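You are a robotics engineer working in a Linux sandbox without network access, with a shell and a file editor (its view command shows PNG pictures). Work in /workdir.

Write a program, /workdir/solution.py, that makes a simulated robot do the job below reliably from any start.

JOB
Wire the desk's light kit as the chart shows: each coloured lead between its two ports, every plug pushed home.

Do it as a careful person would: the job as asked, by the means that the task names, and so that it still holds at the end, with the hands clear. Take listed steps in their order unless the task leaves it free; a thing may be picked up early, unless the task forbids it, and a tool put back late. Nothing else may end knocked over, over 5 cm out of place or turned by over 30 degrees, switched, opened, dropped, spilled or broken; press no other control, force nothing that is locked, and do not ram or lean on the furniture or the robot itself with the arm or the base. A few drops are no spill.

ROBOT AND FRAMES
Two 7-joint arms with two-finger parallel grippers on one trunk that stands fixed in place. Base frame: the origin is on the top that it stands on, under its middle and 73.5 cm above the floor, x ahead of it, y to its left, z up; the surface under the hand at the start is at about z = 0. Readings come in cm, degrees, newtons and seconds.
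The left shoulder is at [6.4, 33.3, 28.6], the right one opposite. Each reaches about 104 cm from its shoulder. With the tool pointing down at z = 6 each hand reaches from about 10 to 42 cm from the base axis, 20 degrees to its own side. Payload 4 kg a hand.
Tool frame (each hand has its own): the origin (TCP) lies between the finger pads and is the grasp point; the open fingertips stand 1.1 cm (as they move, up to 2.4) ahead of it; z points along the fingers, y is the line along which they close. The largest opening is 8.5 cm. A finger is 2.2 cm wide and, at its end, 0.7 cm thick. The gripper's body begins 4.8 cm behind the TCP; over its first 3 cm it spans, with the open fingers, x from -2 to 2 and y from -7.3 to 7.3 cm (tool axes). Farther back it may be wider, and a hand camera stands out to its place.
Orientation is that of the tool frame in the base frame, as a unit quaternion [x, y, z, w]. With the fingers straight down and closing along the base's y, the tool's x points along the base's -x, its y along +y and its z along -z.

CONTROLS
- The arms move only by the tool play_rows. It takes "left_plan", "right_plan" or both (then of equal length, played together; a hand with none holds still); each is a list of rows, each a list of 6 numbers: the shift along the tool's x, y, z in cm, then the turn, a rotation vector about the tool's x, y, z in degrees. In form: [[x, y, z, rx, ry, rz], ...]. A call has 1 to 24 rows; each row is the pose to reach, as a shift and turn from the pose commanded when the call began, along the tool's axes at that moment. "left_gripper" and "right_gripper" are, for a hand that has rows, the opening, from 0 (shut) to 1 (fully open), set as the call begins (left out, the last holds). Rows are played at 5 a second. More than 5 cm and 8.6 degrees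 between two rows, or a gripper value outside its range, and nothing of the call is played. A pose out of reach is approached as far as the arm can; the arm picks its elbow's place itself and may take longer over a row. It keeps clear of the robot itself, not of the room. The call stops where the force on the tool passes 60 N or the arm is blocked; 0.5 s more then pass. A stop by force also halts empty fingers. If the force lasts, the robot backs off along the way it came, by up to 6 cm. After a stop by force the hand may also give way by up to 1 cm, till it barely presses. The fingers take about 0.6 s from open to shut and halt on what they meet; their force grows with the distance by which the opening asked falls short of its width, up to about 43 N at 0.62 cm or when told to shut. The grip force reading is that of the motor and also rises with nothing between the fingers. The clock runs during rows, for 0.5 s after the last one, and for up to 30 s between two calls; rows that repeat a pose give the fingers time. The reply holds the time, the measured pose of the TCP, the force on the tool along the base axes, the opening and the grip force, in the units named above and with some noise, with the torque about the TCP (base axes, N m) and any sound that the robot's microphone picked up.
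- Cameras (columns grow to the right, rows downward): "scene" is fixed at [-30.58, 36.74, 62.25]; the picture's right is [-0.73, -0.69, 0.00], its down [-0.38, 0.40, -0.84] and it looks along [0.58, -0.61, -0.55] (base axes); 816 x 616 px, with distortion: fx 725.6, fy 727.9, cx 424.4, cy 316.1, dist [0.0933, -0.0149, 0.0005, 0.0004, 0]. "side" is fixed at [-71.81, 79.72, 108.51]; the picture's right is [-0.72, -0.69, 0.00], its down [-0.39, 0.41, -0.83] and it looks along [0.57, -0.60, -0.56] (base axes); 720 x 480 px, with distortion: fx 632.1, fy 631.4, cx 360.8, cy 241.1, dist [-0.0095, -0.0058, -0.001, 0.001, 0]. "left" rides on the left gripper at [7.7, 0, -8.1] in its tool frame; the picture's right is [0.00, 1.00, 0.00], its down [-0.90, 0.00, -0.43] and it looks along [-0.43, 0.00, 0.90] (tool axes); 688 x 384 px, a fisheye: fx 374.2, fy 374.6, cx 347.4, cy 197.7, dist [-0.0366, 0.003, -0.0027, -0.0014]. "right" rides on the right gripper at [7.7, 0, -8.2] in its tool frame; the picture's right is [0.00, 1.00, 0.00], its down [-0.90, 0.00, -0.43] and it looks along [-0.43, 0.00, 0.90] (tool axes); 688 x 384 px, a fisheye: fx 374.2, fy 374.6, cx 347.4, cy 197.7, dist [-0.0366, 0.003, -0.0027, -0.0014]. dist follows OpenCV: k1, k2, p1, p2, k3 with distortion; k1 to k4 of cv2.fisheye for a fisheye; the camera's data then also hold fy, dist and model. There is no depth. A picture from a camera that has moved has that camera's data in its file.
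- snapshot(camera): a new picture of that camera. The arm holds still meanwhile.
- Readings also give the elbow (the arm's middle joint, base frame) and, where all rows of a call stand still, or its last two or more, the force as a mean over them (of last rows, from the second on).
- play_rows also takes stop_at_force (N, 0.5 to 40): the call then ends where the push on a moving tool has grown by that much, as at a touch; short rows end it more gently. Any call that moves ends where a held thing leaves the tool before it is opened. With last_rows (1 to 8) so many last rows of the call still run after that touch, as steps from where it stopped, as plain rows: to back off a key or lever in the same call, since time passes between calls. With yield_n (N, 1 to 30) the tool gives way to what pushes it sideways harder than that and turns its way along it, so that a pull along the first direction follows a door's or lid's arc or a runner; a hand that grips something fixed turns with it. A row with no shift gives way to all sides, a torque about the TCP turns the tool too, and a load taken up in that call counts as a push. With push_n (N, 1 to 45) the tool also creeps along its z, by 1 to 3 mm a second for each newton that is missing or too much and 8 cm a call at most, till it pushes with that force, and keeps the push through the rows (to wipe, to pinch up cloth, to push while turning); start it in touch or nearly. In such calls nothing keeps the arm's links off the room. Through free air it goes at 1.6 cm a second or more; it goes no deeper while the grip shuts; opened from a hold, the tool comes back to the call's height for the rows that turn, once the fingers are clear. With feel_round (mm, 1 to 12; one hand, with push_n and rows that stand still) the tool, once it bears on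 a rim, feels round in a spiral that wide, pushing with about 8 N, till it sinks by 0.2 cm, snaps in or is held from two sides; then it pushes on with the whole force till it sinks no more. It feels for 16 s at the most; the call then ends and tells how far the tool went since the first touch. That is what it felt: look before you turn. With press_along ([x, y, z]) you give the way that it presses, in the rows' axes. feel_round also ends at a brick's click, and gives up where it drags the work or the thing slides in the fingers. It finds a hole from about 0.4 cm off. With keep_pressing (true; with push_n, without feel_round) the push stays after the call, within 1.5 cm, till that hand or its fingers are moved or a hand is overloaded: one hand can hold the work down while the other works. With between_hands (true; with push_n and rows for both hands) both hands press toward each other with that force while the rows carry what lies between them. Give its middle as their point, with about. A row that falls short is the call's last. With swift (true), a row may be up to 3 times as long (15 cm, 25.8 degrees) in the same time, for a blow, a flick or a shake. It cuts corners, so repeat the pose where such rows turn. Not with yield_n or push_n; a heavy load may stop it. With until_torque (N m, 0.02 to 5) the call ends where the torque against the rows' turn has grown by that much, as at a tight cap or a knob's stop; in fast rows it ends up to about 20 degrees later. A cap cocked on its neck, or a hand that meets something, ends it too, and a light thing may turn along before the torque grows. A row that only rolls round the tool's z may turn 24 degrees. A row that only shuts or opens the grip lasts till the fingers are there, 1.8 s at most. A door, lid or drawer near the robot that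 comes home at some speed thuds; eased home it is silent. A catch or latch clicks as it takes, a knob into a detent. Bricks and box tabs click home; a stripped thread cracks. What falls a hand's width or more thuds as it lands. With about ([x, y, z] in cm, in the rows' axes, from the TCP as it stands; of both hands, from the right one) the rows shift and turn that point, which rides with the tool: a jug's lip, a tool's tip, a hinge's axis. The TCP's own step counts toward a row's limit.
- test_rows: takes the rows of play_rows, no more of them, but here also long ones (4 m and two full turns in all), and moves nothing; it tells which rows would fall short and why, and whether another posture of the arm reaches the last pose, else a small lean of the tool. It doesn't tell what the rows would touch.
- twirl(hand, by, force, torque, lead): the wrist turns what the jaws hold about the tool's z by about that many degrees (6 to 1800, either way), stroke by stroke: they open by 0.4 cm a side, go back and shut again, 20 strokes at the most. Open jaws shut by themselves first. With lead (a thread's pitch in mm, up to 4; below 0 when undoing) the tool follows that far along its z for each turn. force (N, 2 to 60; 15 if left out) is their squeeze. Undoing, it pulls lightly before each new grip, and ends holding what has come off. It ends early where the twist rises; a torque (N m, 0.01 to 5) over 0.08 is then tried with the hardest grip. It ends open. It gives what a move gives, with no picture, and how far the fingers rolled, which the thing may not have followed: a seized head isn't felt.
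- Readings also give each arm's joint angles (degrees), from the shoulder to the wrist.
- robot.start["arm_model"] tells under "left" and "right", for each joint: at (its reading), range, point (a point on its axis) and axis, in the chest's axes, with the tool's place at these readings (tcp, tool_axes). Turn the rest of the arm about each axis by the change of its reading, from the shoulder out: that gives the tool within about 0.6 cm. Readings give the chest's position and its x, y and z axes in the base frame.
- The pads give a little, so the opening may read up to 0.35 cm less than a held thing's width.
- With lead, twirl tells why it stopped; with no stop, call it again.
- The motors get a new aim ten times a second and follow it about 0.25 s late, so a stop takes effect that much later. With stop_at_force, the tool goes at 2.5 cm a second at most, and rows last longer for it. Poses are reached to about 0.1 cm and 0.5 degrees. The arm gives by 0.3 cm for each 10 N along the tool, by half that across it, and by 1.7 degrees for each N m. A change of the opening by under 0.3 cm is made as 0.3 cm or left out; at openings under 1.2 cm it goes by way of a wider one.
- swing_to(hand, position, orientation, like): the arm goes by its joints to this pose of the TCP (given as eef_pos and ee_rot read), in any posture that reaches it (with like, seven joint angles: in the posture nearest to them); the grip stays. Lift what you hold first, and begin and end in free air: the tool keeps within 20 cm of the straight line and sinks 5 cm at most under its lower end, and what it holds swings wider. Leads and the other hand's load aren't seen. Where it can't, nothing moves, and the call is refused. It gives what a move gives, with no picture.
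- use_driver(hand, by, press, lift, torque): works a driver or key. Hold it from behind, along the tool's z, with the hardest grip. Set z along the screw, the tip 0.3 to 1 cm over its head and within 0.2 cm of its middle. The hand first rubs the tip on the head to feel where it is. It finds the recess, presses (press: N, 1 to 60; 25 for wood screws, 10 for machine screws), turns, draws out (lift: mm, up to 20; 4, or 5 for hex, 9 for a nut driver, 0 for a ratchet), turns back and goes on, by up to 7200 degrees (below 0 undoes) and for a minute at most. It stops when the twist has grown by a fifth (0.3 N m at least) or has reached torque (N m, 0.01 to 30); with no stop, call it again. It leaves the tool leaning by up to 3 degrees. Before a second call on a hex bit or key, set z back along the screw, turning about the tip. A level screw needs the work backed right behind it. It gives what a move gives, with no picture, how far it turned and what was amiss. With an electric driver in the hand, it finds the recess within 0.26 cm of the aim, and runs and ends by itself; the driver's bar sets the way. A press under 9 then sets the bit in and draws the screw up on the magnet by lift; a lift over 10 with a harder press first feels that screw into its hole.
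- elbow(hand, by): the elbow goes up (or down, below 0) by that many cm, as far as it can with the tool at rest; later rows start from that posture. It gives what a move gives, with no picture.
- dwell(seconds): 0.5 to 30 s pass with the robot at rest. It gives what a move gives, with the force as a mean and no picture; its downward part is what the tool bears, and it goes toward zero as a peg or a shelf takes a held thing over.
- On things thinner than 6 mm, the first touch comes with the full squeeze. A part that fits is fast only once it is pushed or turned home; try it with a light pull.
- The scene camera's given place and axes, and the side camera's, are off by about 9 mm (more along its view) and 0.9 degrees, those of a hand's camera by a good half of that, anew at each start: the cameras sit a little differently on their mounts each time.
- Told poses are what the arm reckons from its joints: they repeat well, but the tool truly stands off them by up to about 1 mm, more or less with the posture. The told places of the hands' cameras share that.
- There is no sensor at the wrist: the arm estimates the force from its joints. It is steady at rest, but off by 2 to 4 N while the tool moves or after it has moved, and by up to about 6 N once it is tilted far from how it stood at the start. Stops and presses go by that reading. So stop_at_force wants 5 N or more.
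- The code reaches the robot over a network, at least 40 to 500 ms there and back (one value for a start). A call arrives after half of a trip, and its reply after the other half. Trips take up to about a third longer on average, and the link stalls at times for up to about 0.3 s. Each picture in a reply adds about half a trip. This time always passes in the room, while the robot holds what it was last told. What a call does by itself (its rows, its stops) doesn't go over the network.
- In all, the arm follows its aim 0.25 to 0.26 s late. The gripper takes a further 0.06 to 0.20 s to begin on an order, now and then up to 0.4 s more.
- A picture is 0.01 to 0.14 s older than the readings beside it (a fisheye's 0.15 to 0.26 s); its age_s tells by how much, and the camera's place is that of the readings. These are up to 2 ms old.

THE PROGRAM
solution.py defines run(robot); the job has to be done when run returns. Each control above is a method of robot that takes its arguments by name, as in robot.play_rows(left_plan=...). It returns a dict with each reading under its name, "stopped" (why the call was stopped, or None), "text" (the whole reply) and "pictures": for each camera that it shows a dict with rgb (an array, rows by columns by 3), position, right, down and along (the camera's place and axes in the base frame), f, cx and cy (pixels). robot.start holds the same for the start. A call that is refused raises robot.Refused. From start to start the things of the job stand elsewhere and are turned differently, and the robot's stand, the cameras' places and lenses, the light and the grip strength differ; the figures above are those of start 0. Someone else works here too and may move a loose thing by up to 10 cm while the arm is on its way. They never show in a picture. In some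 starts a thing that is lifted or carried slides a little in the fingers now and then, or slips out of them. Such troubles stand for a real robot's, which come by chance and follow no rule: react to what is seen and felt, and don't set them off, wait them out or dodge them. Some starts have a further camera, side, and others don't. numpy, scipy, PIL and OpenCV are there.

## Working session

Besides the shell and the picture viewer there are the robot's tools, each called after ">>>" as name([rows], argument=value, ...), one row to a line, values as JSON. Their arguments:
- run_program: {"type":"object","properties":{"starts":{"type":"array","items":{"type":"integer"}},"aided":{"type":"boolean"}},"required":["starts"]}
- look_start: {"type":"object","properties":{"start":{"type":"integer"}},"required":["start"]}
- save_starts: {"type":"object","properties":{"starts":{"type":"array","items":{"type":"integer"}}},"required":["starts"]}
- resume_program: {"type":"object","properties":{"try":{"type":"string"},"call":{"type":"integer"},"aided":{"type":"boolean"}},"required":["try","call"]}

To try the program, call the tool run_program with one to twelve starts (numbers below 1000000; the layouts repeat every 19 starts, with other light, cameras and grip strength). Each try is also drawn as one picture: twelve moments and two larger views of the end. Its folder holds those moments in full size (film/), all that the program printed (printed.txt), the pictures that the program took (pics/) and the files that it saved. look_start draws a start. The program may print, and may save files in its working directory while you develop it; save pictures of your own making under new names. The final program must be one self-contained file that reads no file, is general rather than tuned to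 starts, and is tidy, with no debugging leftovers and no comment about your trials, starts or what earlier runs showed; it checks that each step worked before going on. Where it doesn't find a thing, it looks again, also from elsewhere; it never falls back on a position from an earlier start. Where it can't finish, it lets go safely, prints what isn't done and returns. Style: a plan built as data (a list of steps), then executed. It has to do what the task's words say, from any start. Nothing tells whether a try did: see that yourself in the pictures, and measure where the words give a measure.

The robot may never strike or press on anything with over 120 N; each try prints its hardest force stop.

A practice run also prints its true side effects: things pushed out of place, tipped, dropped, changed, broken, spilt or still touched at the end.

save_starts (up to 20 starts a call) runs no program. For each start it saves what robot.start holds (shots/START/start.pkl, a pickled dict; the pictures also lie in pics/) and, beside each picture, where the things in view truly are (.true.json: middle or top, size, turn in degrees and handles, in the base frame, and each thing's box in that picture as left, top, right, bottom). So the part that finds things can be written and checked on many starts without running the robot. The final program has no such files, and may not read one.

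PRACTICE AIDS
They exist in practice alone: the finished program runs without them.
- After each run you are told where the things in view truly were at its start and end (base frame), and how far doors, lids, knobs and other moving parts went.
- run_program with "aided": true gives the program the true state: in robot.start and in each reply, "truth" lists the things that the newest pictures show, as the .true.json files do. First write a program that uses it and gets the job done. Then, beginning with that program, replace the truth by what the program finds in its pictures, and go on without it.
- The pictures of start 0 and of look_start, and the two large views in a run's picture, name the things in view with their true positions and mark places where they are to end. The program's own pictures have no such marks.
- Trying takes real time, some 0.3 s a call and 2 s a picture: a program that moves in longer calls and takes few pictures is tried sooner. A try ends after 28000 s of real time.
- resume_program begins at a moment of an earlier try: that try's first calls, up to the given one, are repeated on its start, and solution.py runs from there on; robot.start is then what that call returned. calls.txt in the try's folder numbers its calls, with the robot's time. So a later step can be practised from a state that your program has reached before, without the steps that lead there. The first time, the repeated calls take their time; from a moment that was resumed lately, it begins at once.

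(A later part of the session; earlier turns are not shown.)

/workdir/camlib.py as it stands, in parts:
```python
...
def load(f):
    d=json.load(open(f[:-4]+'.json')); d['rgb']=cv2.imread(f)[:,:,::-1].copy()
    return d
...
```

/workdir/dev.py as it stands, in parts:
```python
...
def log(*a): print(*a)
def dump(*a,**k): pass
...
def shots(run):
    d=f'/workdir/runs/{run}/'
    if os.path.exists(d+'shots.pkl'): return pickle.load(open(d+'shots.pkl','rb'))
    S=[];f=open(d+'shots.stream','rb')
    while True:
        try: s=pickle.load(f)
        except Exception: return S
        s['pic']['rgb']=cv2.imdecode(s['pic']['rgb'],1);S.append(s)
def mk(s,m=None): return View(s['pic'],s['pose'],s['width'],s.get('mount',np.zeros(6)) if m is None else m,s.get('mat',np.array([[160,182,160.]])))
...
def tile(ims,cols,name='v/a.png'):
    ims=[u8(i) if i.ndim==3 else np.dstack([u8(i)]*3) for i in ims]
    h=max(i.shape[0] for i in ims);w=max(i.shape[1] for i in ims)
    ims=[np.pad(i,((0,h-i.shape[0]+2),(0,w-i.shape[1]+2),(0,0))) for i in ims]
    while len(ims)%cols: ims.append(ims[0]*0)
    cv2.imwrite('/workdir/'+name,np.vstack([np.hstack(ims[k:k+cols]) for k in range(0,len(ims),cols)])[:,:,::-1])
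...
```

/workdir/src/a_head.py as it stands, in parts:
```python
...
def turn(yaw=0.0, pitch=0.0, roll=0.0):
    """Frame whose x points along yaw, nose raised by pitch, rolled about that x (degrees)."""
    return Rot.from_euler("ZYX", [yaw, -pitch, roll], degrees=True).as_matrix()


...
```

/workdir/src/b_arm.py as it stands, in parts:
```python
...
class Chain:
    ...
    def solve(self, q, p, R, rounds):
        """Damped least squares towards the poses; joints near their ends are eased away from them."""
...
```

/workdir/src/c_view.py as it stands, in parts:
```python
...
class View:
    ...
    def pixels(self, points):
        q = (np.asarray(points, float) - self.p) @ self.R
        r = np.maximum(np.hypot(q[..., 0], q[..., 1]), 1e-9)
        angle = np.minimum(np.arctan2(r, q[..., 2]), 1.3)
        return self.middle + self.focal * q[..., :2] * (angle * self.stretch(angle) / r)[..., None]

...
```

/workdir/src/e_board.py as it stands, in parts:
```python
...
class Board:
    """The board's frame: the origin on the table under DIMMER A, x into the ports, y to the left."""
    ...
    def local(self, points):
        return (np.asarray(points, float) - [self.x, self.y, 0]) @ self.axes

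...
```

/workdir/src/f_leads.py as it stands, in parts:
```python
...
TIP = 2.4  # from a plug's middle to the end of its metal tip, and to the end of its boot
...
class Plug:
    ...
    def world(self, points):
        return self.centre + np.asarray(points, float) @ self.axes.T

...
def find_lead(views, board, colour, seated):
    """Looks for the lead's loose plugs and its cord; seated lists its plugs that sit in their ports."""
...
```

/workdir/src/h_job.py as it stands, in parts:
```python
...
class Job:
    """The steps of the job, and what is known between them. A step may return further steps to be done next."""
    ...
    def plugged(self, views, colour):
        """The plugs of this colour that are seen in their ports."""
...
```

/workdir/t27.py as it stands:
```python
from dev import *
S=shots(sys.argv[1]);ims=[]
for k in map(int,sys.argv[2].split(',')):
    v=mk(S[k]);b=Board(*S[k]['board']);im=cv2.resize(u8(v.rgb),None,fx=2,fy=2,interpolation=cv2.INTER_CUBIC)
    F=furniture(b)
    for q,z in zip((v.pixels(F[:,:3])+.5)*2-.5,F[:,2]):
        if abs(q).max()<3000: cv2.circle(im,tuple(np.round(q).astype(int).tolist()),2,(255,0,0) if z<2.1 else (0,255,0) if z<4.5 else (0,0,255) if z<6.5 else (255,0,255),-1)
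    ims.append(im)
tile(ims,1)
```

View /workdir/v/a.png

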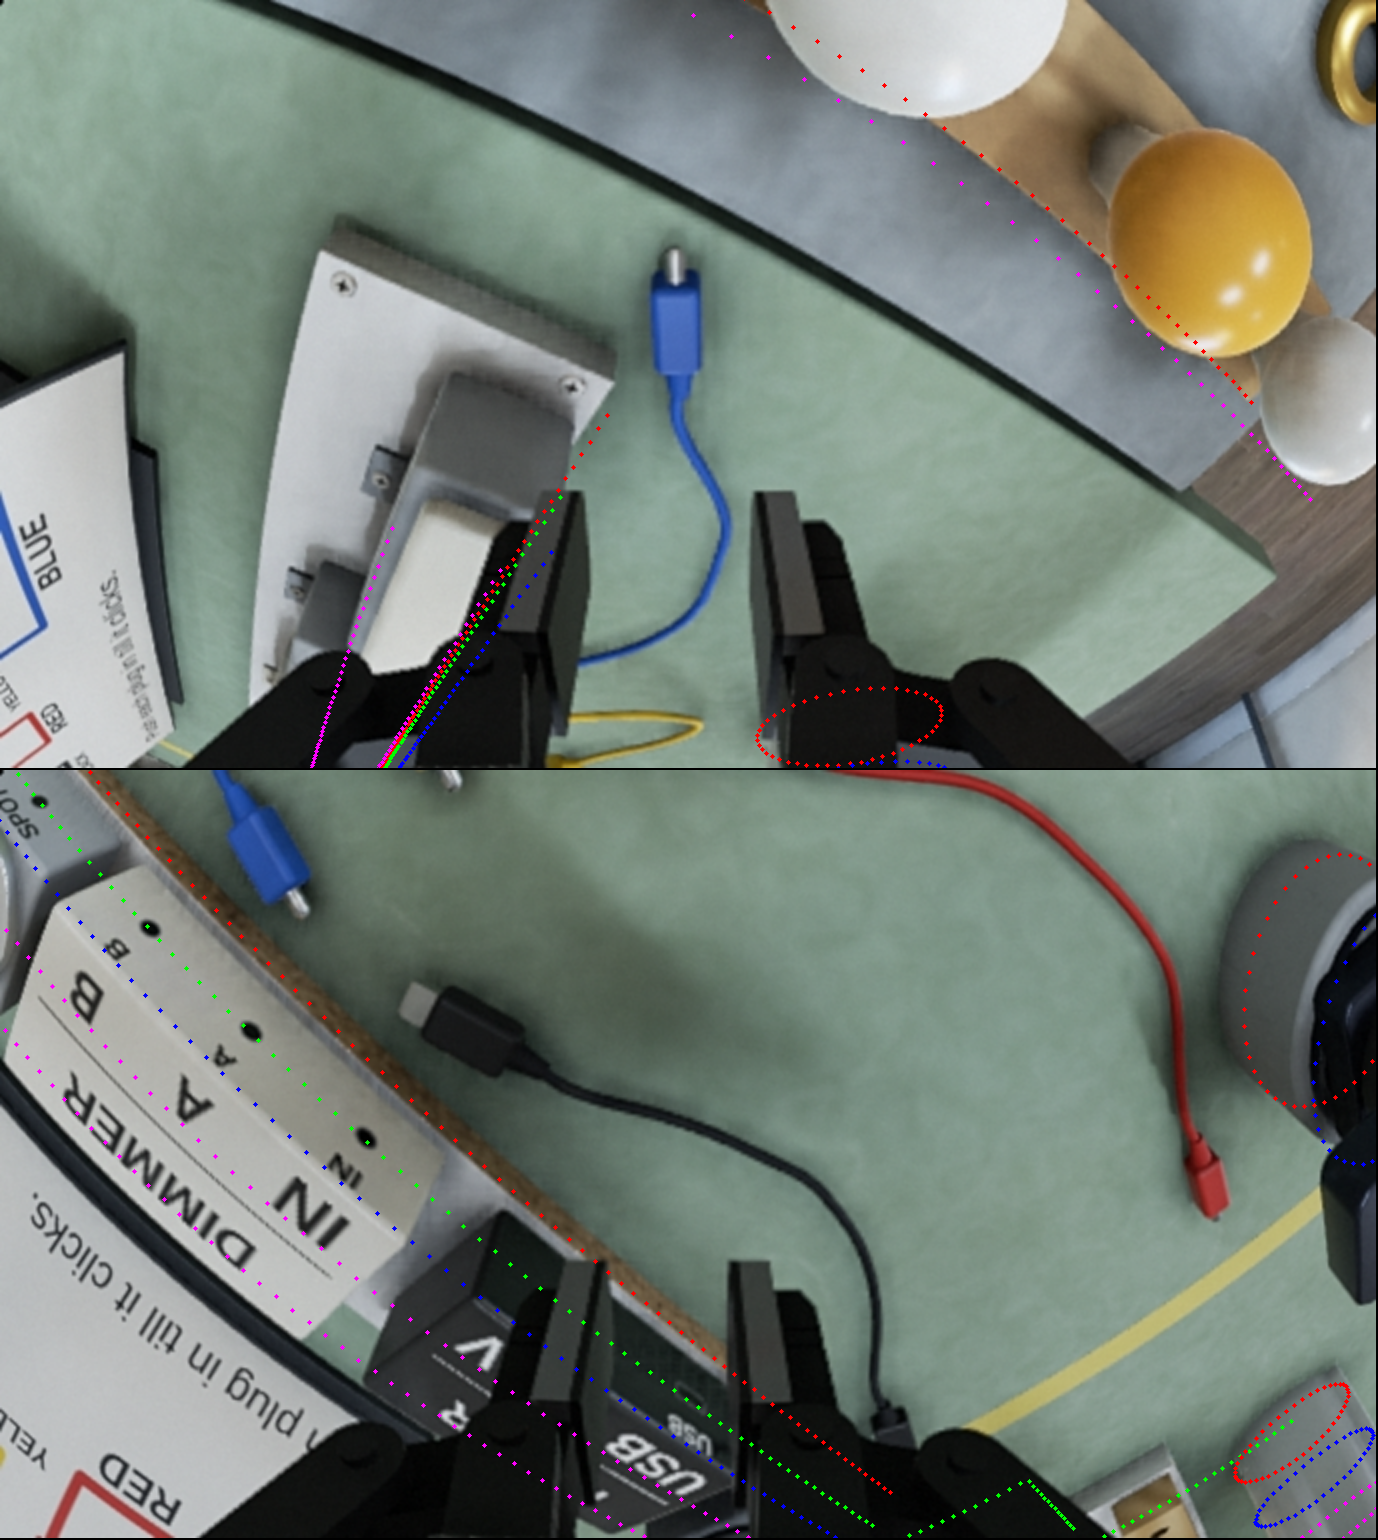

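```bash
cd /workdir && cat > t28.py <<'E'
from dev import *
S=shots('015_start148')
def back(k,px,z):
    v=mk(S[k]);b=Board(*S[k]['board']);px=(np.array(px)+.5)/2-.5
    x=least_squares(lambda x:v.pixels([x[0],x[1],z])-px,(v.p+v.R[:,2]*15)[:2]).x
    return b.local([*x,z]),x
for name,px,zs in [('bot',(615,355),[0]),('top',(613,380),[1.2,1.5,1.8]),('farbot',(337,222),[0]),('fartop',(322,252),[1.2,1.5,1.8]),('boxbot',(570,415),[1.5,1.8]),('boxtopnear',(535,515),[5,5.5,6]),('boxbotfar',(452,375),[1.5,1.8]),('boxtopfar',(420,468),[5,5.5,6]),('diff',(432,502),[6,6.5,7]),('matedge',(800,265),[0]),('matcorner',(1275,577),[0])]:
    print(name,[back(41,px,z)[0] for z in zs])
for px in [(1222,990-770),(1250,880-770),(1260,1090-770)]: r=back(11,px,0)[1];print(r,np.hypot(*r))
E
python t28.py; grep -n "SHOT" runs/015_start148/log.txt | sed -n 14,16p;  python t27.py 015_start148 13,14
```

```text
bot [array([ -0.22, -27.21,   0.  ])]
top [array([ -0.25, -27.24,   1.2 ]), array([ -0.17, -27.47,   1.5 ]), array([ -0.08, -27.7 ,   1.8 ])]
farbot [array([  8.84, -27.43,   0.  ])]
fartop [array([  8.71, -27.16,   1.2 ]), array([  8.63, -27.39,   1.5 ]), array([  8.55, -27.62,   1.8 ])]
boxbot [array([  0.34, -25.69,   1.5 ]), array([  0.42, -25.95,   1.8 ])]
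boxtopnear [array([  0.62, -25.08,   5.  ]), array([  0.77, -25.66,   5.5 ]), array([  0.91, -26.24,   6.  ])]
boxbotfar [array([  3.93, -25.31,   1.5 ]), array([  3.93, -25.57,   1.8 ])]
boxtopfar [array([  3.84, -25.1 ,   5.  ]), array([  3.86, -25.68,   5.5 ]), array([  3.88, -26.25,   6.  ])]
diff [array([  3.29, -25.25,   6.  ]), array([  3.33, -25.87,   6.5 ]), array([  3.38, -26.49,   7.  ])]
matedge [array([ -3.16, -32.44,   0.  ])]
matcorner [array([-38.01, -32.16,   0.  ])]
[ 4.75 -2.37] 5.30491786932791
[ 1.93 -5.27] 5.614810648181683
[4.4  2.74] 5.181453603905702
52:    SHOT 13 survey []
54:    SHOT 14 survey []
108:    SHOT 15 take_aim []
```

View /workdir/v/a.png

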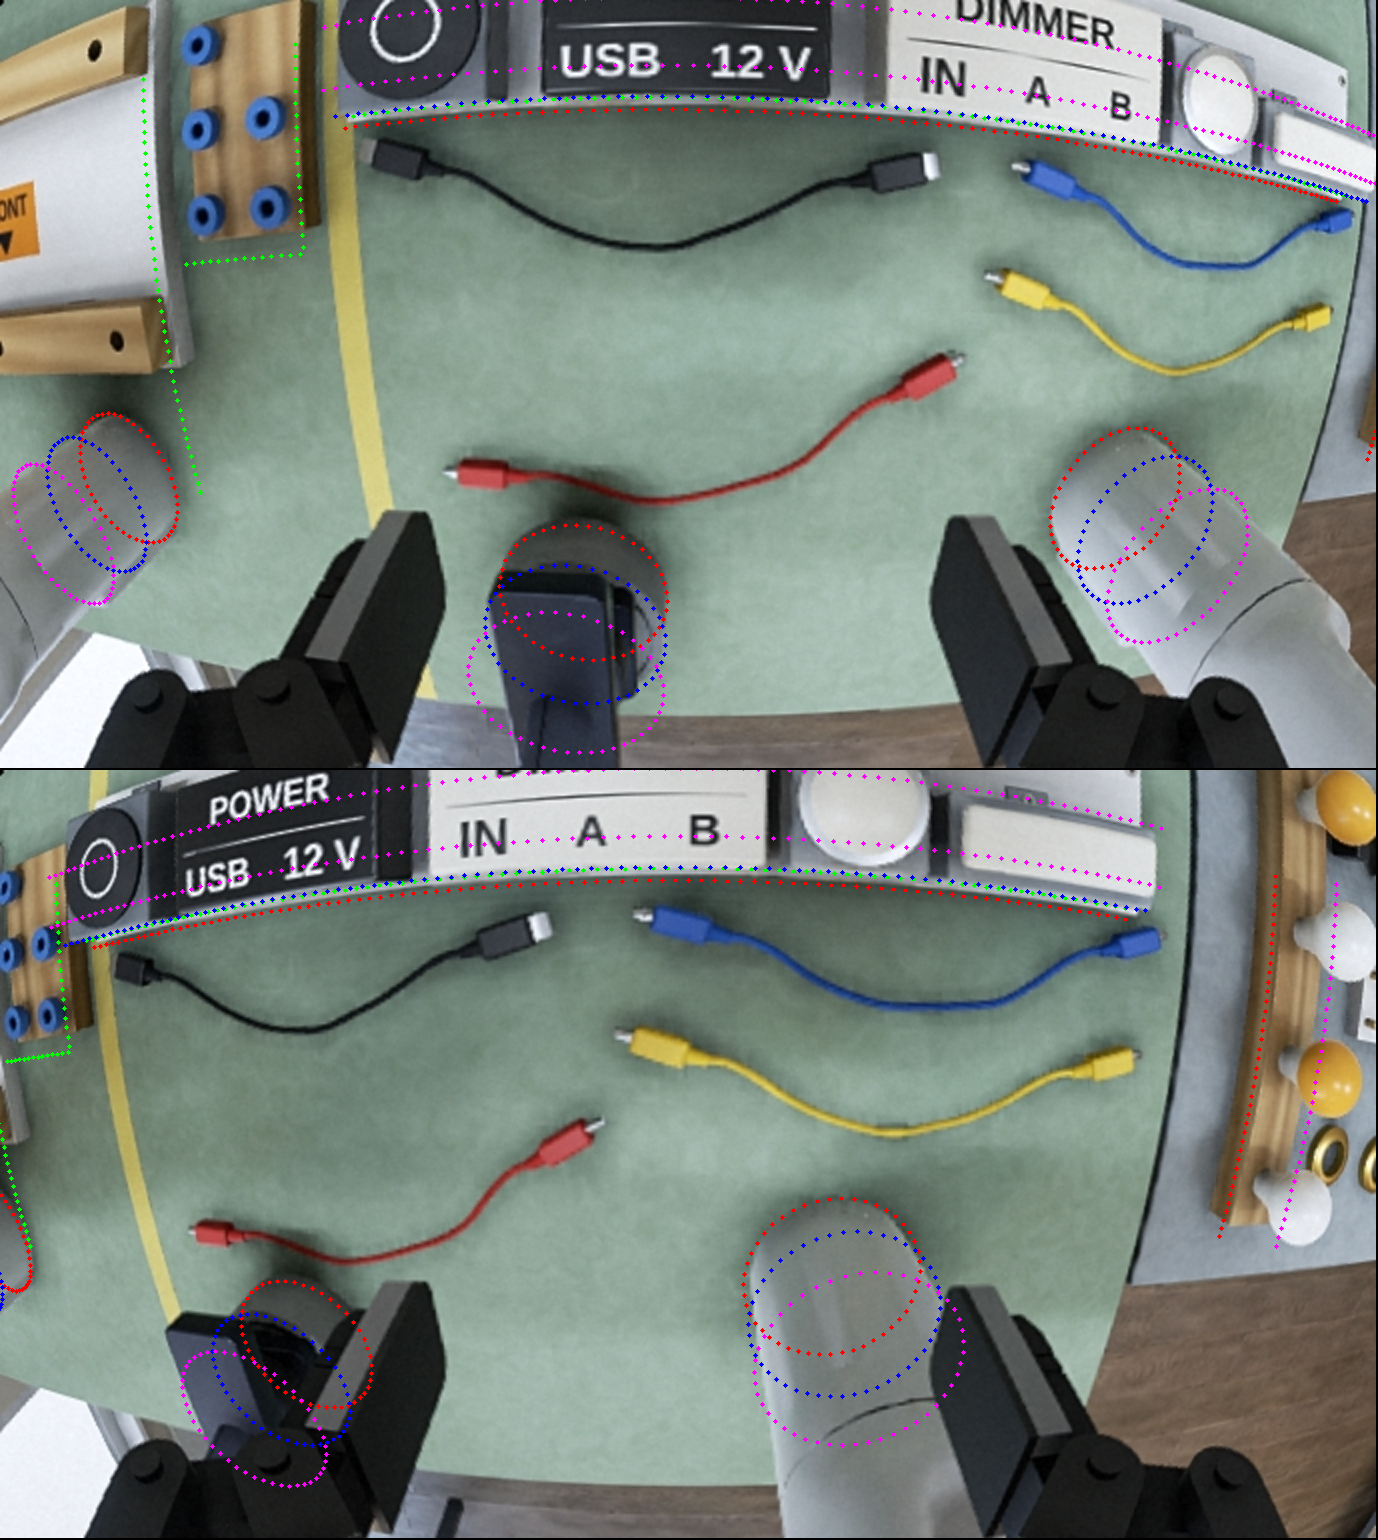

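```bash
cd /workdir && cat > t29.py <<'E'
# dataset of shifts / insertions: lead before, action, lead after
from t16 import *
import re
D=[]
num=lambda s:np.array(s.strip('[]').split(),float)
for d in sorted(glob.glob('runs/015_*')):
    run=d.split('/')[1];L=open(d+'/log.txt').read().splitlines();S=shots(run)
    ev=[]
    for l in L:
        t=l.strip()
        if t.startswith('SHOT') and 'survey' in t:
            if not ev or ev[-1][0]!='S': ev.append(['S',[]])
            ev[-1][1].append(int(t.split()[1]))
        elif t.startswith('CARRY'): ev.append(['C',t,None,False])
        elif t.startswith('RIGID'): ev[-1][2]=t
        elif t.startswith('SETBACK') and ev[-1][0]=='C': ev[-1][3]=True
    for a,c,b in zip(ev,ev[1:],ev[2:]):
        if c[0]!='C' or c[3] or not c[2]: continue
        m=re.match(r'CARRY (\w+) (.*?) (left|right) (\[.*?\]) (\S+) grasp (\[.*?\]) (\[.*?\]) (\w+) goal (\[.*?\]) (None|\[.*?\]) (\S+) (\S+) (\S+)',c[1]).groups()
        col=m[0];ys=re.search(r'\), (-?\d+)\) (\w+) (\S+)',c[2]).groups()
        def lead(idx):
            idx=[k for k in idx if S[k]['side']==S[idx[-1]]['side']][-2:]
            V=[mk(S[k]) for k in idx];J=Job(Rb);J.hand.board=Board(*S[idx[0]]['board'])
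            return find_lead(V,J.hand.board,col,J.plugged(V,col)),J.hand.board
        dev.log=lambda *a:0
        (A,board),(B,_)=lead(a[1]),lead(b[1])
        if len(A.plugs)<2 or len(B.plugs)<2: continue
        line=lambda X:np.vstack([X.plugs[0].centre,X.cord[:-1],X.plugs[1].world([-TIP,0,0]),X.plugs[1].centre])
        la,lb=line(A),line(B);pa=list(A.plugs);pb=list(B.plugs)
        if np.linalg.norm(la[0]-num(m[3]))<np.linalg.norm(la[-1]-num(m[3])): la=la[::-1];pa=pa[::-1]
        if np.linalg.norm(la-lb,axis=1).sum()>np.linalg.norm(la-lb[::-1],axis=1).sum(): lb=lb[::-1];pb=pb[::-1]
        pt=num(m[3]) if m[9]=='None' else num(m[9]);i=int(np.argmin(np.linalg.norm(la[:,:2]-pt[:2],axis=1)))
        phi=(int(ys[0])-int(m[4])+180)%360-180
        g0,g1=num(m[5]),num(m[8]);t=(g1+turn(phi)@(la[i]-g0)-la[i])[:2]
        D.append(dict(run=run,col=col,a=la,b=lb,i=i,t=t,phi=phi,held=[bool(p.port) for p in pa],lift=float(ys[2]),board=(board.x,board.y)))
        print(run,col,i,t,phi,D[-1]['held'],'near',(lb-la)[-1,:2],'far',(lb-la)[0,:2],'hold',(lb-la)[i,:2],flush=True)
pickle.dump(D,open('shifts.pkl','wb'))
E
python t29.py
```

```text
015_start123 black 17 [-2.86 -2.8 ] 15 [False, False] near [-3.21 -2.6 ] far [ 0.58 -1.68] hold [-2.65 -2.76]
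015_start123 blue 18 [-3.11  1.75] -15 [False, False] near [-4.66  1.5 ] far [0.47 0.96] hold [-3.18  1.82]
015_start123 yellow 17 [-0.54  5.87] 2 [False, False] near [-1.1   5.62] far [2.3  2.85] hold [-1.05  5.13]
015_start123 yellow 23 [-5.15 -4.37] 12 [True, False] near [-5.11 -4.35] far [ 0.01 -0.03] hold [-5.11 -4.35]
015_start124 red 14 [-0.01  0.34] 13 [True, False] near [0.18 0.13] far [-0.03  0.01] hold [0.09 0.1 ]
015_start124 red 14 [-0.03  0.33] 14 [True, False] near [-0.07 -0.  ] far [ 0.03 -0.01] hold [ 0.02 -0.02]
015_start124 red 13 [0.74 1.1 ] 5 [True, False] near [0.25 0.95] far [0.01 0.01] hold [0.62 1.03]
015_start124 red 15 [-0.31  0.19] 22 [True, False] near [-0.05 -0.68] far [-0.01 -0.02] hold [-0.55 -0.76]
015_start124 red 21 [-3.54 -3.9 ] -1 [True, False] near [-2.95 -3.72] far [ 0.04 -0.01] hold [-2.74 -3.67]
015_start126 blue 21 [-3.83 -1.64] 3 [True, False] near [-3.97 -1.41] far [-0.03 -0.12] hold [-3.03 -1.26]
015_start126 black 23 [-4.62  2.41] -12 [False, False] near [-4.61  2.24] far [0.18 0.81] hold [-4.61  2.24]
015_start128 black 17 [-4.02 -1.38] 18 [False, False] near [-4.44 -1.25] far [-0.02 -0.17] hold [-3.69 -1.42]
015_start130 red 13 [ 2.77 -4.11] 37 [True, False] near [ 0.33 -1.61] far [0.05 0.  ] hold [ 0.83 -1.69]
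015_start131 black 11 [-4.14 -0.13] -43 [False, False] near [-4.1   0.27] far [-0.67 -2.07] hold [-4.07  0.05]
015_start131 black 14 [-2.9  2. ] -30 [True, False] near [-6.16  1.94] far [0.02 0.01] hold [-2.24  1.86]
015_start131 black 20 [-3.66  3.88] 5 [True, False] near [-2.96  3.85] far [-0. -0.] hold [-2.92  3.4 ]
015_start141 yellow 12 [ 1.17 -1.55] 16 [True, False] near [1.31 1.05] far [0.07 0.06] hold [-0.27  1.13]
015_start141 black 14 [-3.34  1.85] -17 [False, False] near [-3.36  1.93] far [0.11 0.72] hold [-3.16  2.09]
015_start144 black 13 [-1.95  2.73] -17 [False, False] near [-3.24  2.48] far [0.47 1.61] hold [-1.83  2.84]
015_start148 black 15 [-3.79 -0.06] 17 [False, False] near [-2.67 -0.39] far [-0.77  0.95] hold [-3.15  0.65]
015_start148 blue 11 [-1.73 -2.79] 15 [False, False] near [-1.76 -3.26] far [ 0.86 -1.6 ] hold [-1.87 -2.98]
015_start148 blue 23 [-4.22  1.09] 11 [False, False] near [-4.19  1.21] far [-0.45  1.18] hold [-4.19  1.21]
015_start148 yellow 23 [-3.01 -0.61] 12 [True, False] near [-3.03 -0.35] far [-0.01 -0.02] hold [-3.03 -0.35]
015_start151 yellow 23 [ 2.25 -1.72] -3 [True, False] near [ 2.16 -0.85] far [0.02 0.01] hold [ 2.16 -0.85]
015_start151 black 13 [-3.53  0.99] -14 [False, False] near [-4.3   0.63] far [-0.67 -0.21] hold [-3.57  1.04]
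015_start167 black 16 [-4.15 -2.48] 18 [False, False] near [-4.32 -2.38] far [ 0.61 -0.8 ] hold [-3.91 -2.52]
015_start167 blue 7 [-1.2  -1.22] 15 [False, False] near [-1.44 -2.14] far [-0.01 -0.57] hold [-1.45 -1.12]
015_start167 blue 13 [-1.62 -0.53] 12 [False, False] near [-2.84 -0.17] far [-0.56  0.25] hold [-1.86 -0.48]
015_start167 blue 18 [-0.81 -0.28] -15 [True, False] near [-3.27 -0.89] far [ 0.01 -0.  ] hold [-1.6  -0.16]
```

```bash
cd /workdir && cat > t30.py <<'E'
from dev import *
D=pickle.load(open('shifts.pkl','rb'))
def dragged(line, anchored, index, shift, twist, K=20, W=4, memory=0.5, air=3, eps=.1, steps=6, it=3, rel=2):
    strides = np.diff(line[:, :2], axis=0); length=np.linalg.norm(strides,axis=1)
    start = np.r_[line[0, :2], np.unwrap(np.arctan2(strides[:, 1], strides[:, 0]))]
    n=len(line);B=len(index)
    bends=np.diff(np.eye(n+1)[2:],axis=0); spring=K*bends.T@bends
    follows=np.tri(n,n-1,-1)
    def shape(state):
        s=np.stack([np.cos(state[:,2:]),np.sin(state[:,2:])],1)*length   # B,2,n-1
        pts=state[:,:2,None]+s@follows.T                                   # B,2,n
        J=np.concatenate([np.broadcast_to(np.eye(2)[None,:,None,:],(B,2,n,2)),(s[:,::-1]*[[-1],[1]])[:,:,None,:]*follows],3)
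        return pts,J.reshape(B,2*n,n+1)
    friction=np.r_[W,np.ones(n-2),W]*np.where(line[:,2]>.9,.1,1)
    if anchored: friction[:2]=1e3
    node=np.arange(n);held=abs(node-np.minimum(index,n-1.5)[:,None])<1.1
    state=np.tile(start,(B,1));pts,J=shape(state);rel0=(line[:,:2]-line[index,None,:2])@[1,1j]
    for t in np.r_[np.linspace(0,1,steps+1)[1:],[0]*rel]:
        z=(line[index,:2]+t*shift)@[1,1j];z=z[:,None]+rel0*np.exp(1j*np.radians(twist*t))[:,None]
        goal=np.where((held&(t>0))[:,None],np.stack([z.real,z.imag],1),pts)
        fr=friction*np.where((abs(node-index[:,None])<air)&(t>0)&(friction<100),.1,1)
        for k in range(it):
            d=np.linalg.norm(goal-pts,axis=1)
            w=np.tile(np.where(held&(t>0),1e3,fr/(d+(eps if k else .5))),2)
            Jw=J.transpose(0,2,1)*w[:,None]
            g=(Jw@(goal-pts).reshape(B,-1,1))[...,0]-(state-memory*start)@spring
            state=state+np.linalg.solve(Jw@J+spring,g[...,None])[...,0]
            pts,J=shape(state)
    return pts.transpose(0,2,1),state
def err(show=False,**k):
    E=[]
    for d in D:
        p,_=dragged(d['a'],d['held'][0],np.array([d['i']]),d['t'][None],np.array([d['phi']]),**k)
        e=np.linalg.norm(p[0]-d['b'][:,:2],axis=1);E.append([e[-1],e[0],e.mean()])
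        if show: print(d['run'],d['i'],d['held'][0],'true',(d['b']-d['a'])[-1,:2],'pred',p[0,-1]-d['a'][-1,:2],'| far',(d['b']-d['a'])[0,:2],p[0,0]-d['a'][0,:2])
    return np.mean(E,0)
if __name__=='__main__':
    R=[]
    for K in(15,30,60,120,250,500):
        for W in(2,5,10):
            for memory in(0,.5,1):
                for air in(0,5):
                    e=err(K=K,W=W,memory=memory,air=air);R.append((e.sum(),K,W,memory,air,e))
    R.sort(key=lambda r:r[0])
    for r in R[:12]: print(r)
    print(err(True,**dict(zip(['K','W','memory','air'],R[0][1:5]))))
E
time python t30.py
```

```text
(np.float64(1.624921647421419), 500, 10, 1, 5, array([0.89, 0.27, 0.47]))
(np.float64(1.6255246861860724), 500, 10, 0.5, 5, array([0.85, 0.27, 0.51]))
(np.float64(1.6416872226738972), 500, 10, 1, 0, array([0.9 , 0.27, 0.47]))
(np.float64(1.650168706703004), 500, 10, 0.5, 0, array([0.86, 0.27, 0.52]))
(np.float64(1.7578792637764433), 250, 5, 0.5, 5, array([0.89, 0.31, 0.55]))
(np.float64(1.7910376441710356), 500, 5, 1, 5, array([0.9 , 0.38, 0.51]))
(np.float64(1.7948190432024478), 500, 5, 1, 0, array([0.89, 0.39, 0.52]))
(np.float64(1.8063006411386437), 250, 5, 0.5, 0, array([0.92, 0.32, 0.56]))
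(np.float64(1.809445860261411), 250, 5, 1, 5, array([0.92, 0.35, 0.54]))
(np.float64(1.8479485680578356), 250, 5, 1, 0, array([0.94, 0.36, 0.55]))
(np.float64(1.9110897625344179), 500, 5, 0.5, 0, array([0.98, 0.34, 0.59]))
(np.float64(1.9149794438990786), 500, 5, 0.5, 5, array([1.  , 0.33, 0.59]))
015_start123 17 False true [-3.21 -2.6 ] pred [-3.02 -2.67] | far [ 0.58 -1.68] [ 1.1  -1.22]
015_start123 18 False true [-4.66  1.5 ] pred [-3.5   1.58] | far [0.47 0.96] [0.67 0.72]
015_start123 17 False true [-1.1   5.62] pred [-0.82  5.76] | far [2.3  2.85] [2.3 2.9]
015_start123 23 True true [-5.11 -4.35] pred [-5.24 -4.23] | far [ 0.01 -0.03] [0.   0.01]
015_start124 14 True true [0.18 0.13] pred [-0.14  0.23] | far [-0.03  0.01] [ 0. -0.]
015_start124 14 True true [-0.07 -0.  ] pred [-0.14  0.2 ] | far [ 0.03 -0.01] [ 0. -0.]
015_start124 13 True true [0.25 0.95] pred [-0.11  0.92] | far [0.01 0.01] [ 0. -0.]
015_start124 15 True true [-0.05 -0.68] pred [-0.47  0.1 ] | far [-0.01 -0.02] [ 0. -0.]
015_start124 21 True true [-2.95 -3.72] pred [-3.67 -3.79] | far [ 0.04 -0.01] [0.   0.01]
015_start126 21 True true [-3.97 -1.41] pred [-3.95 -1.26] | far [-0.03 -0.12] [-0.    0.01]
015_start126 23 False true [-4.61  2.24] pred [-4.59  2.35] | far [0.18 0.81] [0.86 0.95]
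015_start128 17 False true [-4.44 -1.25] pred [-3.89 -1.29] | far [-0.02 -0.17] [ 0.38 -0.22]
015_start130 13 True true [ 0.33 -1.61] pred [ 1.1  -1.79] | far [0.05 0.  ] [0.01 0.  ]
015_start131 11 False true [-4.1   0.27] pred [-3.01  1.53] | far [-0.67 -2.07] [-0.57 -2.35]
015_start131 14 True true [-6.16  1.94] pred [-2.81  2.22] | far [0.02 0.01] [ 0.   -0.01]
015_start131 20 True true [-2.96  3.85] pred [-3.47  3.69] | far [-0. -0.] [-0.   -0.01]
015_start141 12 True true [1.31 1.05] pred [-0.06 -1.12] | far [0.07 0.06] [0. 0.]
015_start141 14 False true [-3.36  1.93] pred [-2.73  2.1 ] | far [0.11 0.72] [0.48 0.42]
015_start144 13 False true [-3.24  2.48] pred [-1.89  2.75] | far [0.47 1.61] [1.07 1.21]
015_start148 15 False true [-2.67 -0.39] pred [-2.44 -0.76] | far [-0.77  0.95] [-0.19  1.05]
015_start148 11 False true [-1.76 -3.26] pred [-1.61 -3.01] | far [ 0.86 -1.6 ] [ 1.04 -1.29]
015_start148 23 False true [-4.19  1.21] pred [-4.25  1.05] | far [-0.45  1.18] [-0.2   0.38]
015_start148 23 True true [-3.03 -0.35] pred [-3.02 -0.6 ] | far [-0.01 -0.02] [-0.  0.]
015_start151 23 True true [ 2.16 -0.85] pred [ 2.32 -1.7 ] | far [0.02 0.01] [-0.    0.01]
015_start151 13 False true [-4.3   0.63] pred [-2.26  1.74] | far [-0.67 -0.21] [ 0.03 -0.31]
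015_start167 16 False true [-4.32 -2.38] pred [-4.05 -2.44] | far [ 0.61 -0.8 ] [ 0.77 -0.76]
015_start167 7 False true [-1.44 -2.14] pred [-0.5 -1.6] | far [-0.01 -0.57] [ 0.27 -0.32]
015_start167 13 False true [-2.84 -0.17] pred [-1.02 -1.  ] | far [-0.56  0.25] [-0.08  0.32]
015_start167 18 True true [-3.27 -0.89] pred [-1.18 -0.46] | far [ 0.01 -0.  ] [0. 0.]
[0.89 0.27 0.47]
real	0m4.817s
user	0m4.984s
sys	0m0.036s
```

```bash
cd /workdir && cat > t31.py <<'E'
from t30 import *
R=[]
for it,steps in((3,6),(6,4),(10,3)):
  for K,W in[(K,W) for K in(250,500,1000,2000,4000) for W in(5,10,20,40)]:
    for memory in(0,.5,1):
        for air in(0,8,13):
            k=dict(K=K,W=W,memory=memory,air=air,it=it,steps=steps,rel=1);e=err(**k);R.append((e.sum(),k,e))
R.sort(key=lambda r:r[0])
for r in R[:14]: print(r[1:])
for r in [r for r in R if r[1]['air']==0][:4]: print(r[1:])
print(err(True,**R[0][1]))
E
time python t31.py
```

```text
({'K': 2000, 'W': 20, 'memory': 1, 'air': 0, 'it': 3, 'steps': 6, 'rel': 1}, array([0.84, 0.24, 0.44]))
({'K': 4000, 'W': 40, 'memory': 1, 'air': 0, 'it': 3, 'steps': 6, 'rel': 1}, array([0.87, 0.22, 0.45]))
({'K': 2000, 'W': 20, 'memory': 1, 'air': 0, 'it': 6, 'steps': 4, 'rel': 1}, array([0.88, 0.24, 0.46]))
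({'K': 4000, 'W': 40, 'memory': 1, 'air': 0, 'it': 6, 'steps': 4, 'rel': 1}, array([0.9 , 0.22, 0.46]))
({'K': 1000, 'W': 20, 'memory': 1, 'air': 0, 'it': 10, 'steps': 3, 'rel': 1}, array([0.92, 0.22, 0.46]))
({'K': 1000, 'W': 20, 'memory': 1, 'air': 0, 'it': 6, 'steps': 4, 'rel': 1}, array([0.92, 0.22, 0.46]))
({'K': 1000, 'W': 20, 'memory': 0.5, 'air': 0, 'it': 10, 'steps': 3, 'rel': 1}, array([0.86, 0.25, 0.5 ]))
({'K': 2000, 'W': 20, 'memory': 1, 'air': 0, 'it': 10, 'steps': 3, 'rel': 1}, array([0.9 , 0.24, 0.46]))
({'K': 1000, 'W': 20, 'memory': 1, 'air': 0, 'it': 3, 'steps': 6, 'rel': 1}, array([0.93, 0.22, 0.46]))
({'K': 4000, 'W': 40, 'memory': 1, 'air': 0, 'it': 10, 'steps': 3, 'rel': 1}, array([0.92, 0.22, 0.47]))
({'K': 1000, 'W': 20, 'memory': 0.5, 'air': 0, 'it': 6, 'steps': 4, 'rel': 1}, array([0.86, 0.25, 0.5 ]))
({'K': 1000, 'W': 10, 'memory': 1, 'air': 0, 'it': 3, 'steps': 6, 'rel': 1}, array([0.85, 0.3 , 0.47]))
({'K': 1000, 'W': 20, 'memory': 0.5, 'air': 0, 'it': 3, 'steps': 6, 'rel': 1}, array([0.87, 0.25, 0.5 ]))
({'K': 500, 'W': 10, 'memory': 0.5, 'air': 0, 'it': 10, 'steps': 3, 'rel': 1}, array([0.85, 0.27, 0.51]))
({'K': 2000, 'W': 20, 'memory': 1, 'air': 0, 'it': 3, 'steps': 6, 'rel': 1}, array([0.84, 0.24, 0.44]))
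({'K': 4000, 'W': 40, 'memory': 1, 'air': 0, 'it': 3, 'steps': 6, 'rel': 1}, array([0.87, 0.22, 0.45]))
({'K': 2000, 'W': 20, 'memory': 1, 'air': 0, 'it': 6, 'steps': 4, 'rel': 1}, array([0.88, 0.24, 0.46]))
({'K': 4000, 'W': 40, 'memory': 1, 'air': 0, 'it': 6, 'steps': 4, 'rel': 1}, array([0.9 , 0.22, 0.46]))
015_start123 17 False true [-3.21 -2.6 ] pred [-3.38 -2.58] | far [ 0.58 -1.68] [ 0.9  -1.28]
015_start123 18 False true [-4.66  1.5 ] pred [-3.74  1.53] | far [0.47 0.96] [0.5  0.66]
015_start123 17 False true [-1.1   5.62] pred [-0.7   5.78] | far [2.3  2.85] [2.13 3.87]
015_start123 23 True true [-5.11 -4.35] pred [-5.29 -4.14] | far [ 0.01 -0.03] [0.   0.03]
015_start124 14 True true [0.18 0.13] pred [-0.2   0.25] | far [-0.03  0.01] [ 0.   -0.01]
015_start124 14 True true [-0.07 -0.  ] pred [-0.22  0.24] | far [ 0.03 -0.01] [ 0.   -0.01]
015_start124 13 True true [0.25 0.95] pred [0.01 0.9 ] | far [0.01 0.01] [ 0.01 -0.01]
015_start124 15 True true [-0.05 -0.68] pred [-0.79  0.07] | far [-0.01 -0.02] [ 0.   -0.01]
015_start124 21 True true [-2.95 -3.72] pred [-3.76 -3.64] | far [ 0.04 -0.01] [-0.    0.03]
015_start126 21 True true [-3.97 -1.41] pred [-3.93 -1.11] | far [-0.03 -0.12] [-0.    0.03]
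015_start126 23 False true [-4.61  2.24] pred [-4.6   2.37] | far [0.18 0.81] [0.68 1.2 ]
015_start128 17 False true [-4.44 -1.25] pred [-4.53 -1.11] | far [-0.02 -0.17] [ 0.2  -0.14]
015_start130 13 True true [ 0.33 -1.61] pred [ 3.1  -3.62] | far [0.05 0.  ] [0.03 0.01]
015_start131 11 False true [-4.1   0.27] pred [-3.98  0.66] | far [-0.67 -2.07] [-0.49 -2.32]
015_start131 14 True true [-6.16  1.94] pred [-3.85  1.75] | far [0.02 0.01] [-0.01 -0.02]
015_start131 20 True true [-2.96  3.85] pred [-3.61  3.54] | far [-0. -0.] [-0.   -0.03]
015_start141 12 True true [1.31 1.05] pred [ 0.43 -1.15] | far [0.07 0.06] [0.01 0.01]
015_start141 14 False true [-3.36  1.93] pred [-3.25  1.83] | far [0.11 0.72] [0.33 0.43]
015_start144 13 False true [-3.24  2.48] pred [-2.25  2.61] | far [0.47 1.61] [0.96 1.24]
015_start148 15 False true [-2.67 -0.39] pred [-3.16 -0.32] | far [-0.77  0.95] [-0.34  1.06]
015_start148 11 False true [-1.76 -3.26] pred [-1.91 -2.86] | far [ 0.86 -1.6 ] [ 0.9  -1.38]
015_start148 23 False true [-4.19  1.21] pred [-4.25  1.06] | far [-0.45  1.18] [-0.26  0.79]
015_start148 23 True true [-3.03 -0.35] pred [-3.01 -0.59] | far [-0.01 -0.02] [-0.    0.01]
015_start151 23 True true [ 2.16 -0.85] pred [ 2.33 -1.64] | far [0.02 0.01] [0.   0.02]
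015_start151 13 False true [-4.3   0.63] pred [-2.74  1.38] | far [-0.67 -0.21] [-0.1  -0.27]
015_start167 16 False true [-4.32 -2.38] pred [-4.63 -2.22] | far [ 0.61 -0.8 ] [ 0.55 -0.77]
015_start167 7 False true [-1.44 -2.14] pred [-0.71 -1.63] | far [-0.01 -0.57] [ 0.21 -0.36]
015_start167 13 False true [-2.84 -0.17] pred [-1.21 -0.84] | far [-0.56  0.25] [-0.13  0.33]
015_start167 18 True true [-3.27 -0.89] pred [-1.36 -0.54] | far [ 0.01 -0.  ] [0. 0.]
[0.84 0.24 0.44]
real	0m25.190s
user	0m25.355s
sys	0m0.036s
```

```bash
cd /workdir && sed -i 's/rel=2):/rel=2, clamp=1e3, e0=.5):/; s/held&(t>0),1e3,/held\&(t>0),clamp,/; s/friction\[:2\]=1e3/friction[:2]=1e5/; s/eps if k else .5/eps if k else e0/' t30.py && cat > t31.py <<'E'
from t30 import *
R=[]
for clamp in(1e3,1e4,1e5):
  for K in(500,1000,2000,3000):
    for memory in(0,.3,.6,.8,1):
        for eps,e0 in((.1,.5),(.03,.3),(.3,.3)):
          for rel in(0,1):
            k=dict(K=K,W=20,memory=memory,air=0,it=3,steps=6,rel=rel,clamp=clamp,eps=eps,e0=e0);e=err(**k);R.append((e.sum(),k,e))
R.sort(key=lambda r:r[0])
for r in R[:10]: print(r[1:])
for r in [r for r in R if r[1]['eps']==.3][:3]: print(r[1:])
for r in [r for r in R if r[1]['rel']==0][:3]: print(r[1:])
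E
time python t31.py
```

```text
({'K': 1000, 'W': 20, 'memory': 1, 'air': 0, 'it': 3, 'steps': 6, 'rel': 1, 'clamp': 100000.0, 'eps': 0.3, 'e0': 0.3}, array([0.78, 0.26, 0.42]))
({'K': 1000, 'W': 20, 'memory': 1, 'air': 0, 'it': 3, 'steps': 6, 'rel': 1, 'clamp': 10000.0, 'eps': 0.3, 'e0': 0.3}, array([0.78, 0.26, 0.43]))
({'K': 1000, 'W': 20, 'memory': 0.8, 'air': 0, 'it': 3, 'steps': 6, 'rel': 1, 'clamp': 10000.0, 'eps': 0.3, 'e0': 0.3}, array([0.78, 0.25, 0.44]))
({'K': 1000, 'W': 20, 'memory': 0.8, 'air': 0, 'it': 3, 'steps': 6, 'rel': 1, 'clamp': 100000.0, 'eps': 0.3, 'e0': 0.3}, array([0.78, 0.25, 0.44]))
({'K': 2000, 'W': 20, 'memory': 0.8, 'air': 0, 'it': 3, 'steps': 6, 'rel': 1, 'clamp': 1000.0, 'eps': 0.03, 'e0': 0.3}, array([0.79, 0.24, 0.45]))
({'K': 1000, 'W': 20, 'memory': 1, 'air': 0, 'it': 3, 'steps': 6, 'rel': 1, 'clamp': 100000.0, 'eps': 0.1, 'e0': 0.5}, array([0.81, 0.23, 0.44]))
({'K': 1000, 'W': 20, 'memory': 0.8, 'air': 0, 'it': 3, 'steps': 6, 'rel': 1, 'clamp': 1000.0, 'eps': 0.3, 'e0': 0.3}, array([0.82, 0.22, 0.44]))
({'K': 1000, 'W': 20, 'memory': 0.8, 'air': 0, 'it': 3, 'steps': 6, 'rel': 1, 'clamp': 100000.0, 'eps': 0.1, 'e0': 0.5}, array([0.8 , 0.24, 0.45]))
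({'K': 2000, 'W': 20, 'memory': 1, 'air': 0, 'it': 3, 'steps': 6, 'rel': 1, 'clamp': 1000.0, 'eps': 0.03, 'e0': 0.3}, array([0.82, 0.23, 0.43]))
({'K': 1000, 'W': 20, 'memory': 1, 'air': 0, 'it': 3, 'steps': 6, 'rel': 1, 'clamp': 10000.0, 'eps': 0.1, 'e0': 0.5}, array([0.82, 0.23, 0.44]))
({'K': 1000, 'W': 20, 'memory': 1, 'air': 0, 'it': 3, 'steps': 6, 'rel': 1, 'clamp': 100000.0, 'eps': 0.3, 'e0': 0.3}, array([0.78, 0.26, 0.42]))
({'K': 1000, 'W': 20, 'memory': 1, 'air': 0, 'it': 3, 'steps': 6, 'rel': 1, 'clamp': 10000.0, 'eps': 0.3, 'e0': 0.3}, array([0.78, 0.26, 0.43]))
({'K': 1000, 'W': 20, 'memory': 0.8, 'air': 0, 'it': 3, 'steps': 6, 'rel': 1, 'clamp': 10000.0, 'eps': 0.3, 'e0': 0.3}, array([0.78, 0.25, 0.44]))
({'K': 2000, 'W': 20, 'memory': 0.8, 'air': 0, 'it': 3, 'steps': 6, 'rel': 0, 'clamp': 1000.0, 'eps': 0.03, 'e0': 0.3}, array([0.77, 0.24, 0.55]))
({'K': 2000, 'W': 20, 'memory': 0.6, 'air': 0, 'it': 3, 'steps': 6, 'rel': 0, 'clamp': 1000.0, 'eps': 0.03, 'e0': 0.3}, array([0.74, 0.27, 0.57]))
({'K': 2000, 'W': 20, 'memory': 0.8, 'air': 0, 'it': 3, 'steps': 6, 'rel': 0, 'clamp': 1000.0, 'eps': 0.1, 'e0': 0.5}, array([0.8 , 0.24, 0.56]))
real	0m13.322s
user	0m13.464s
sys	0m0.048s
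```

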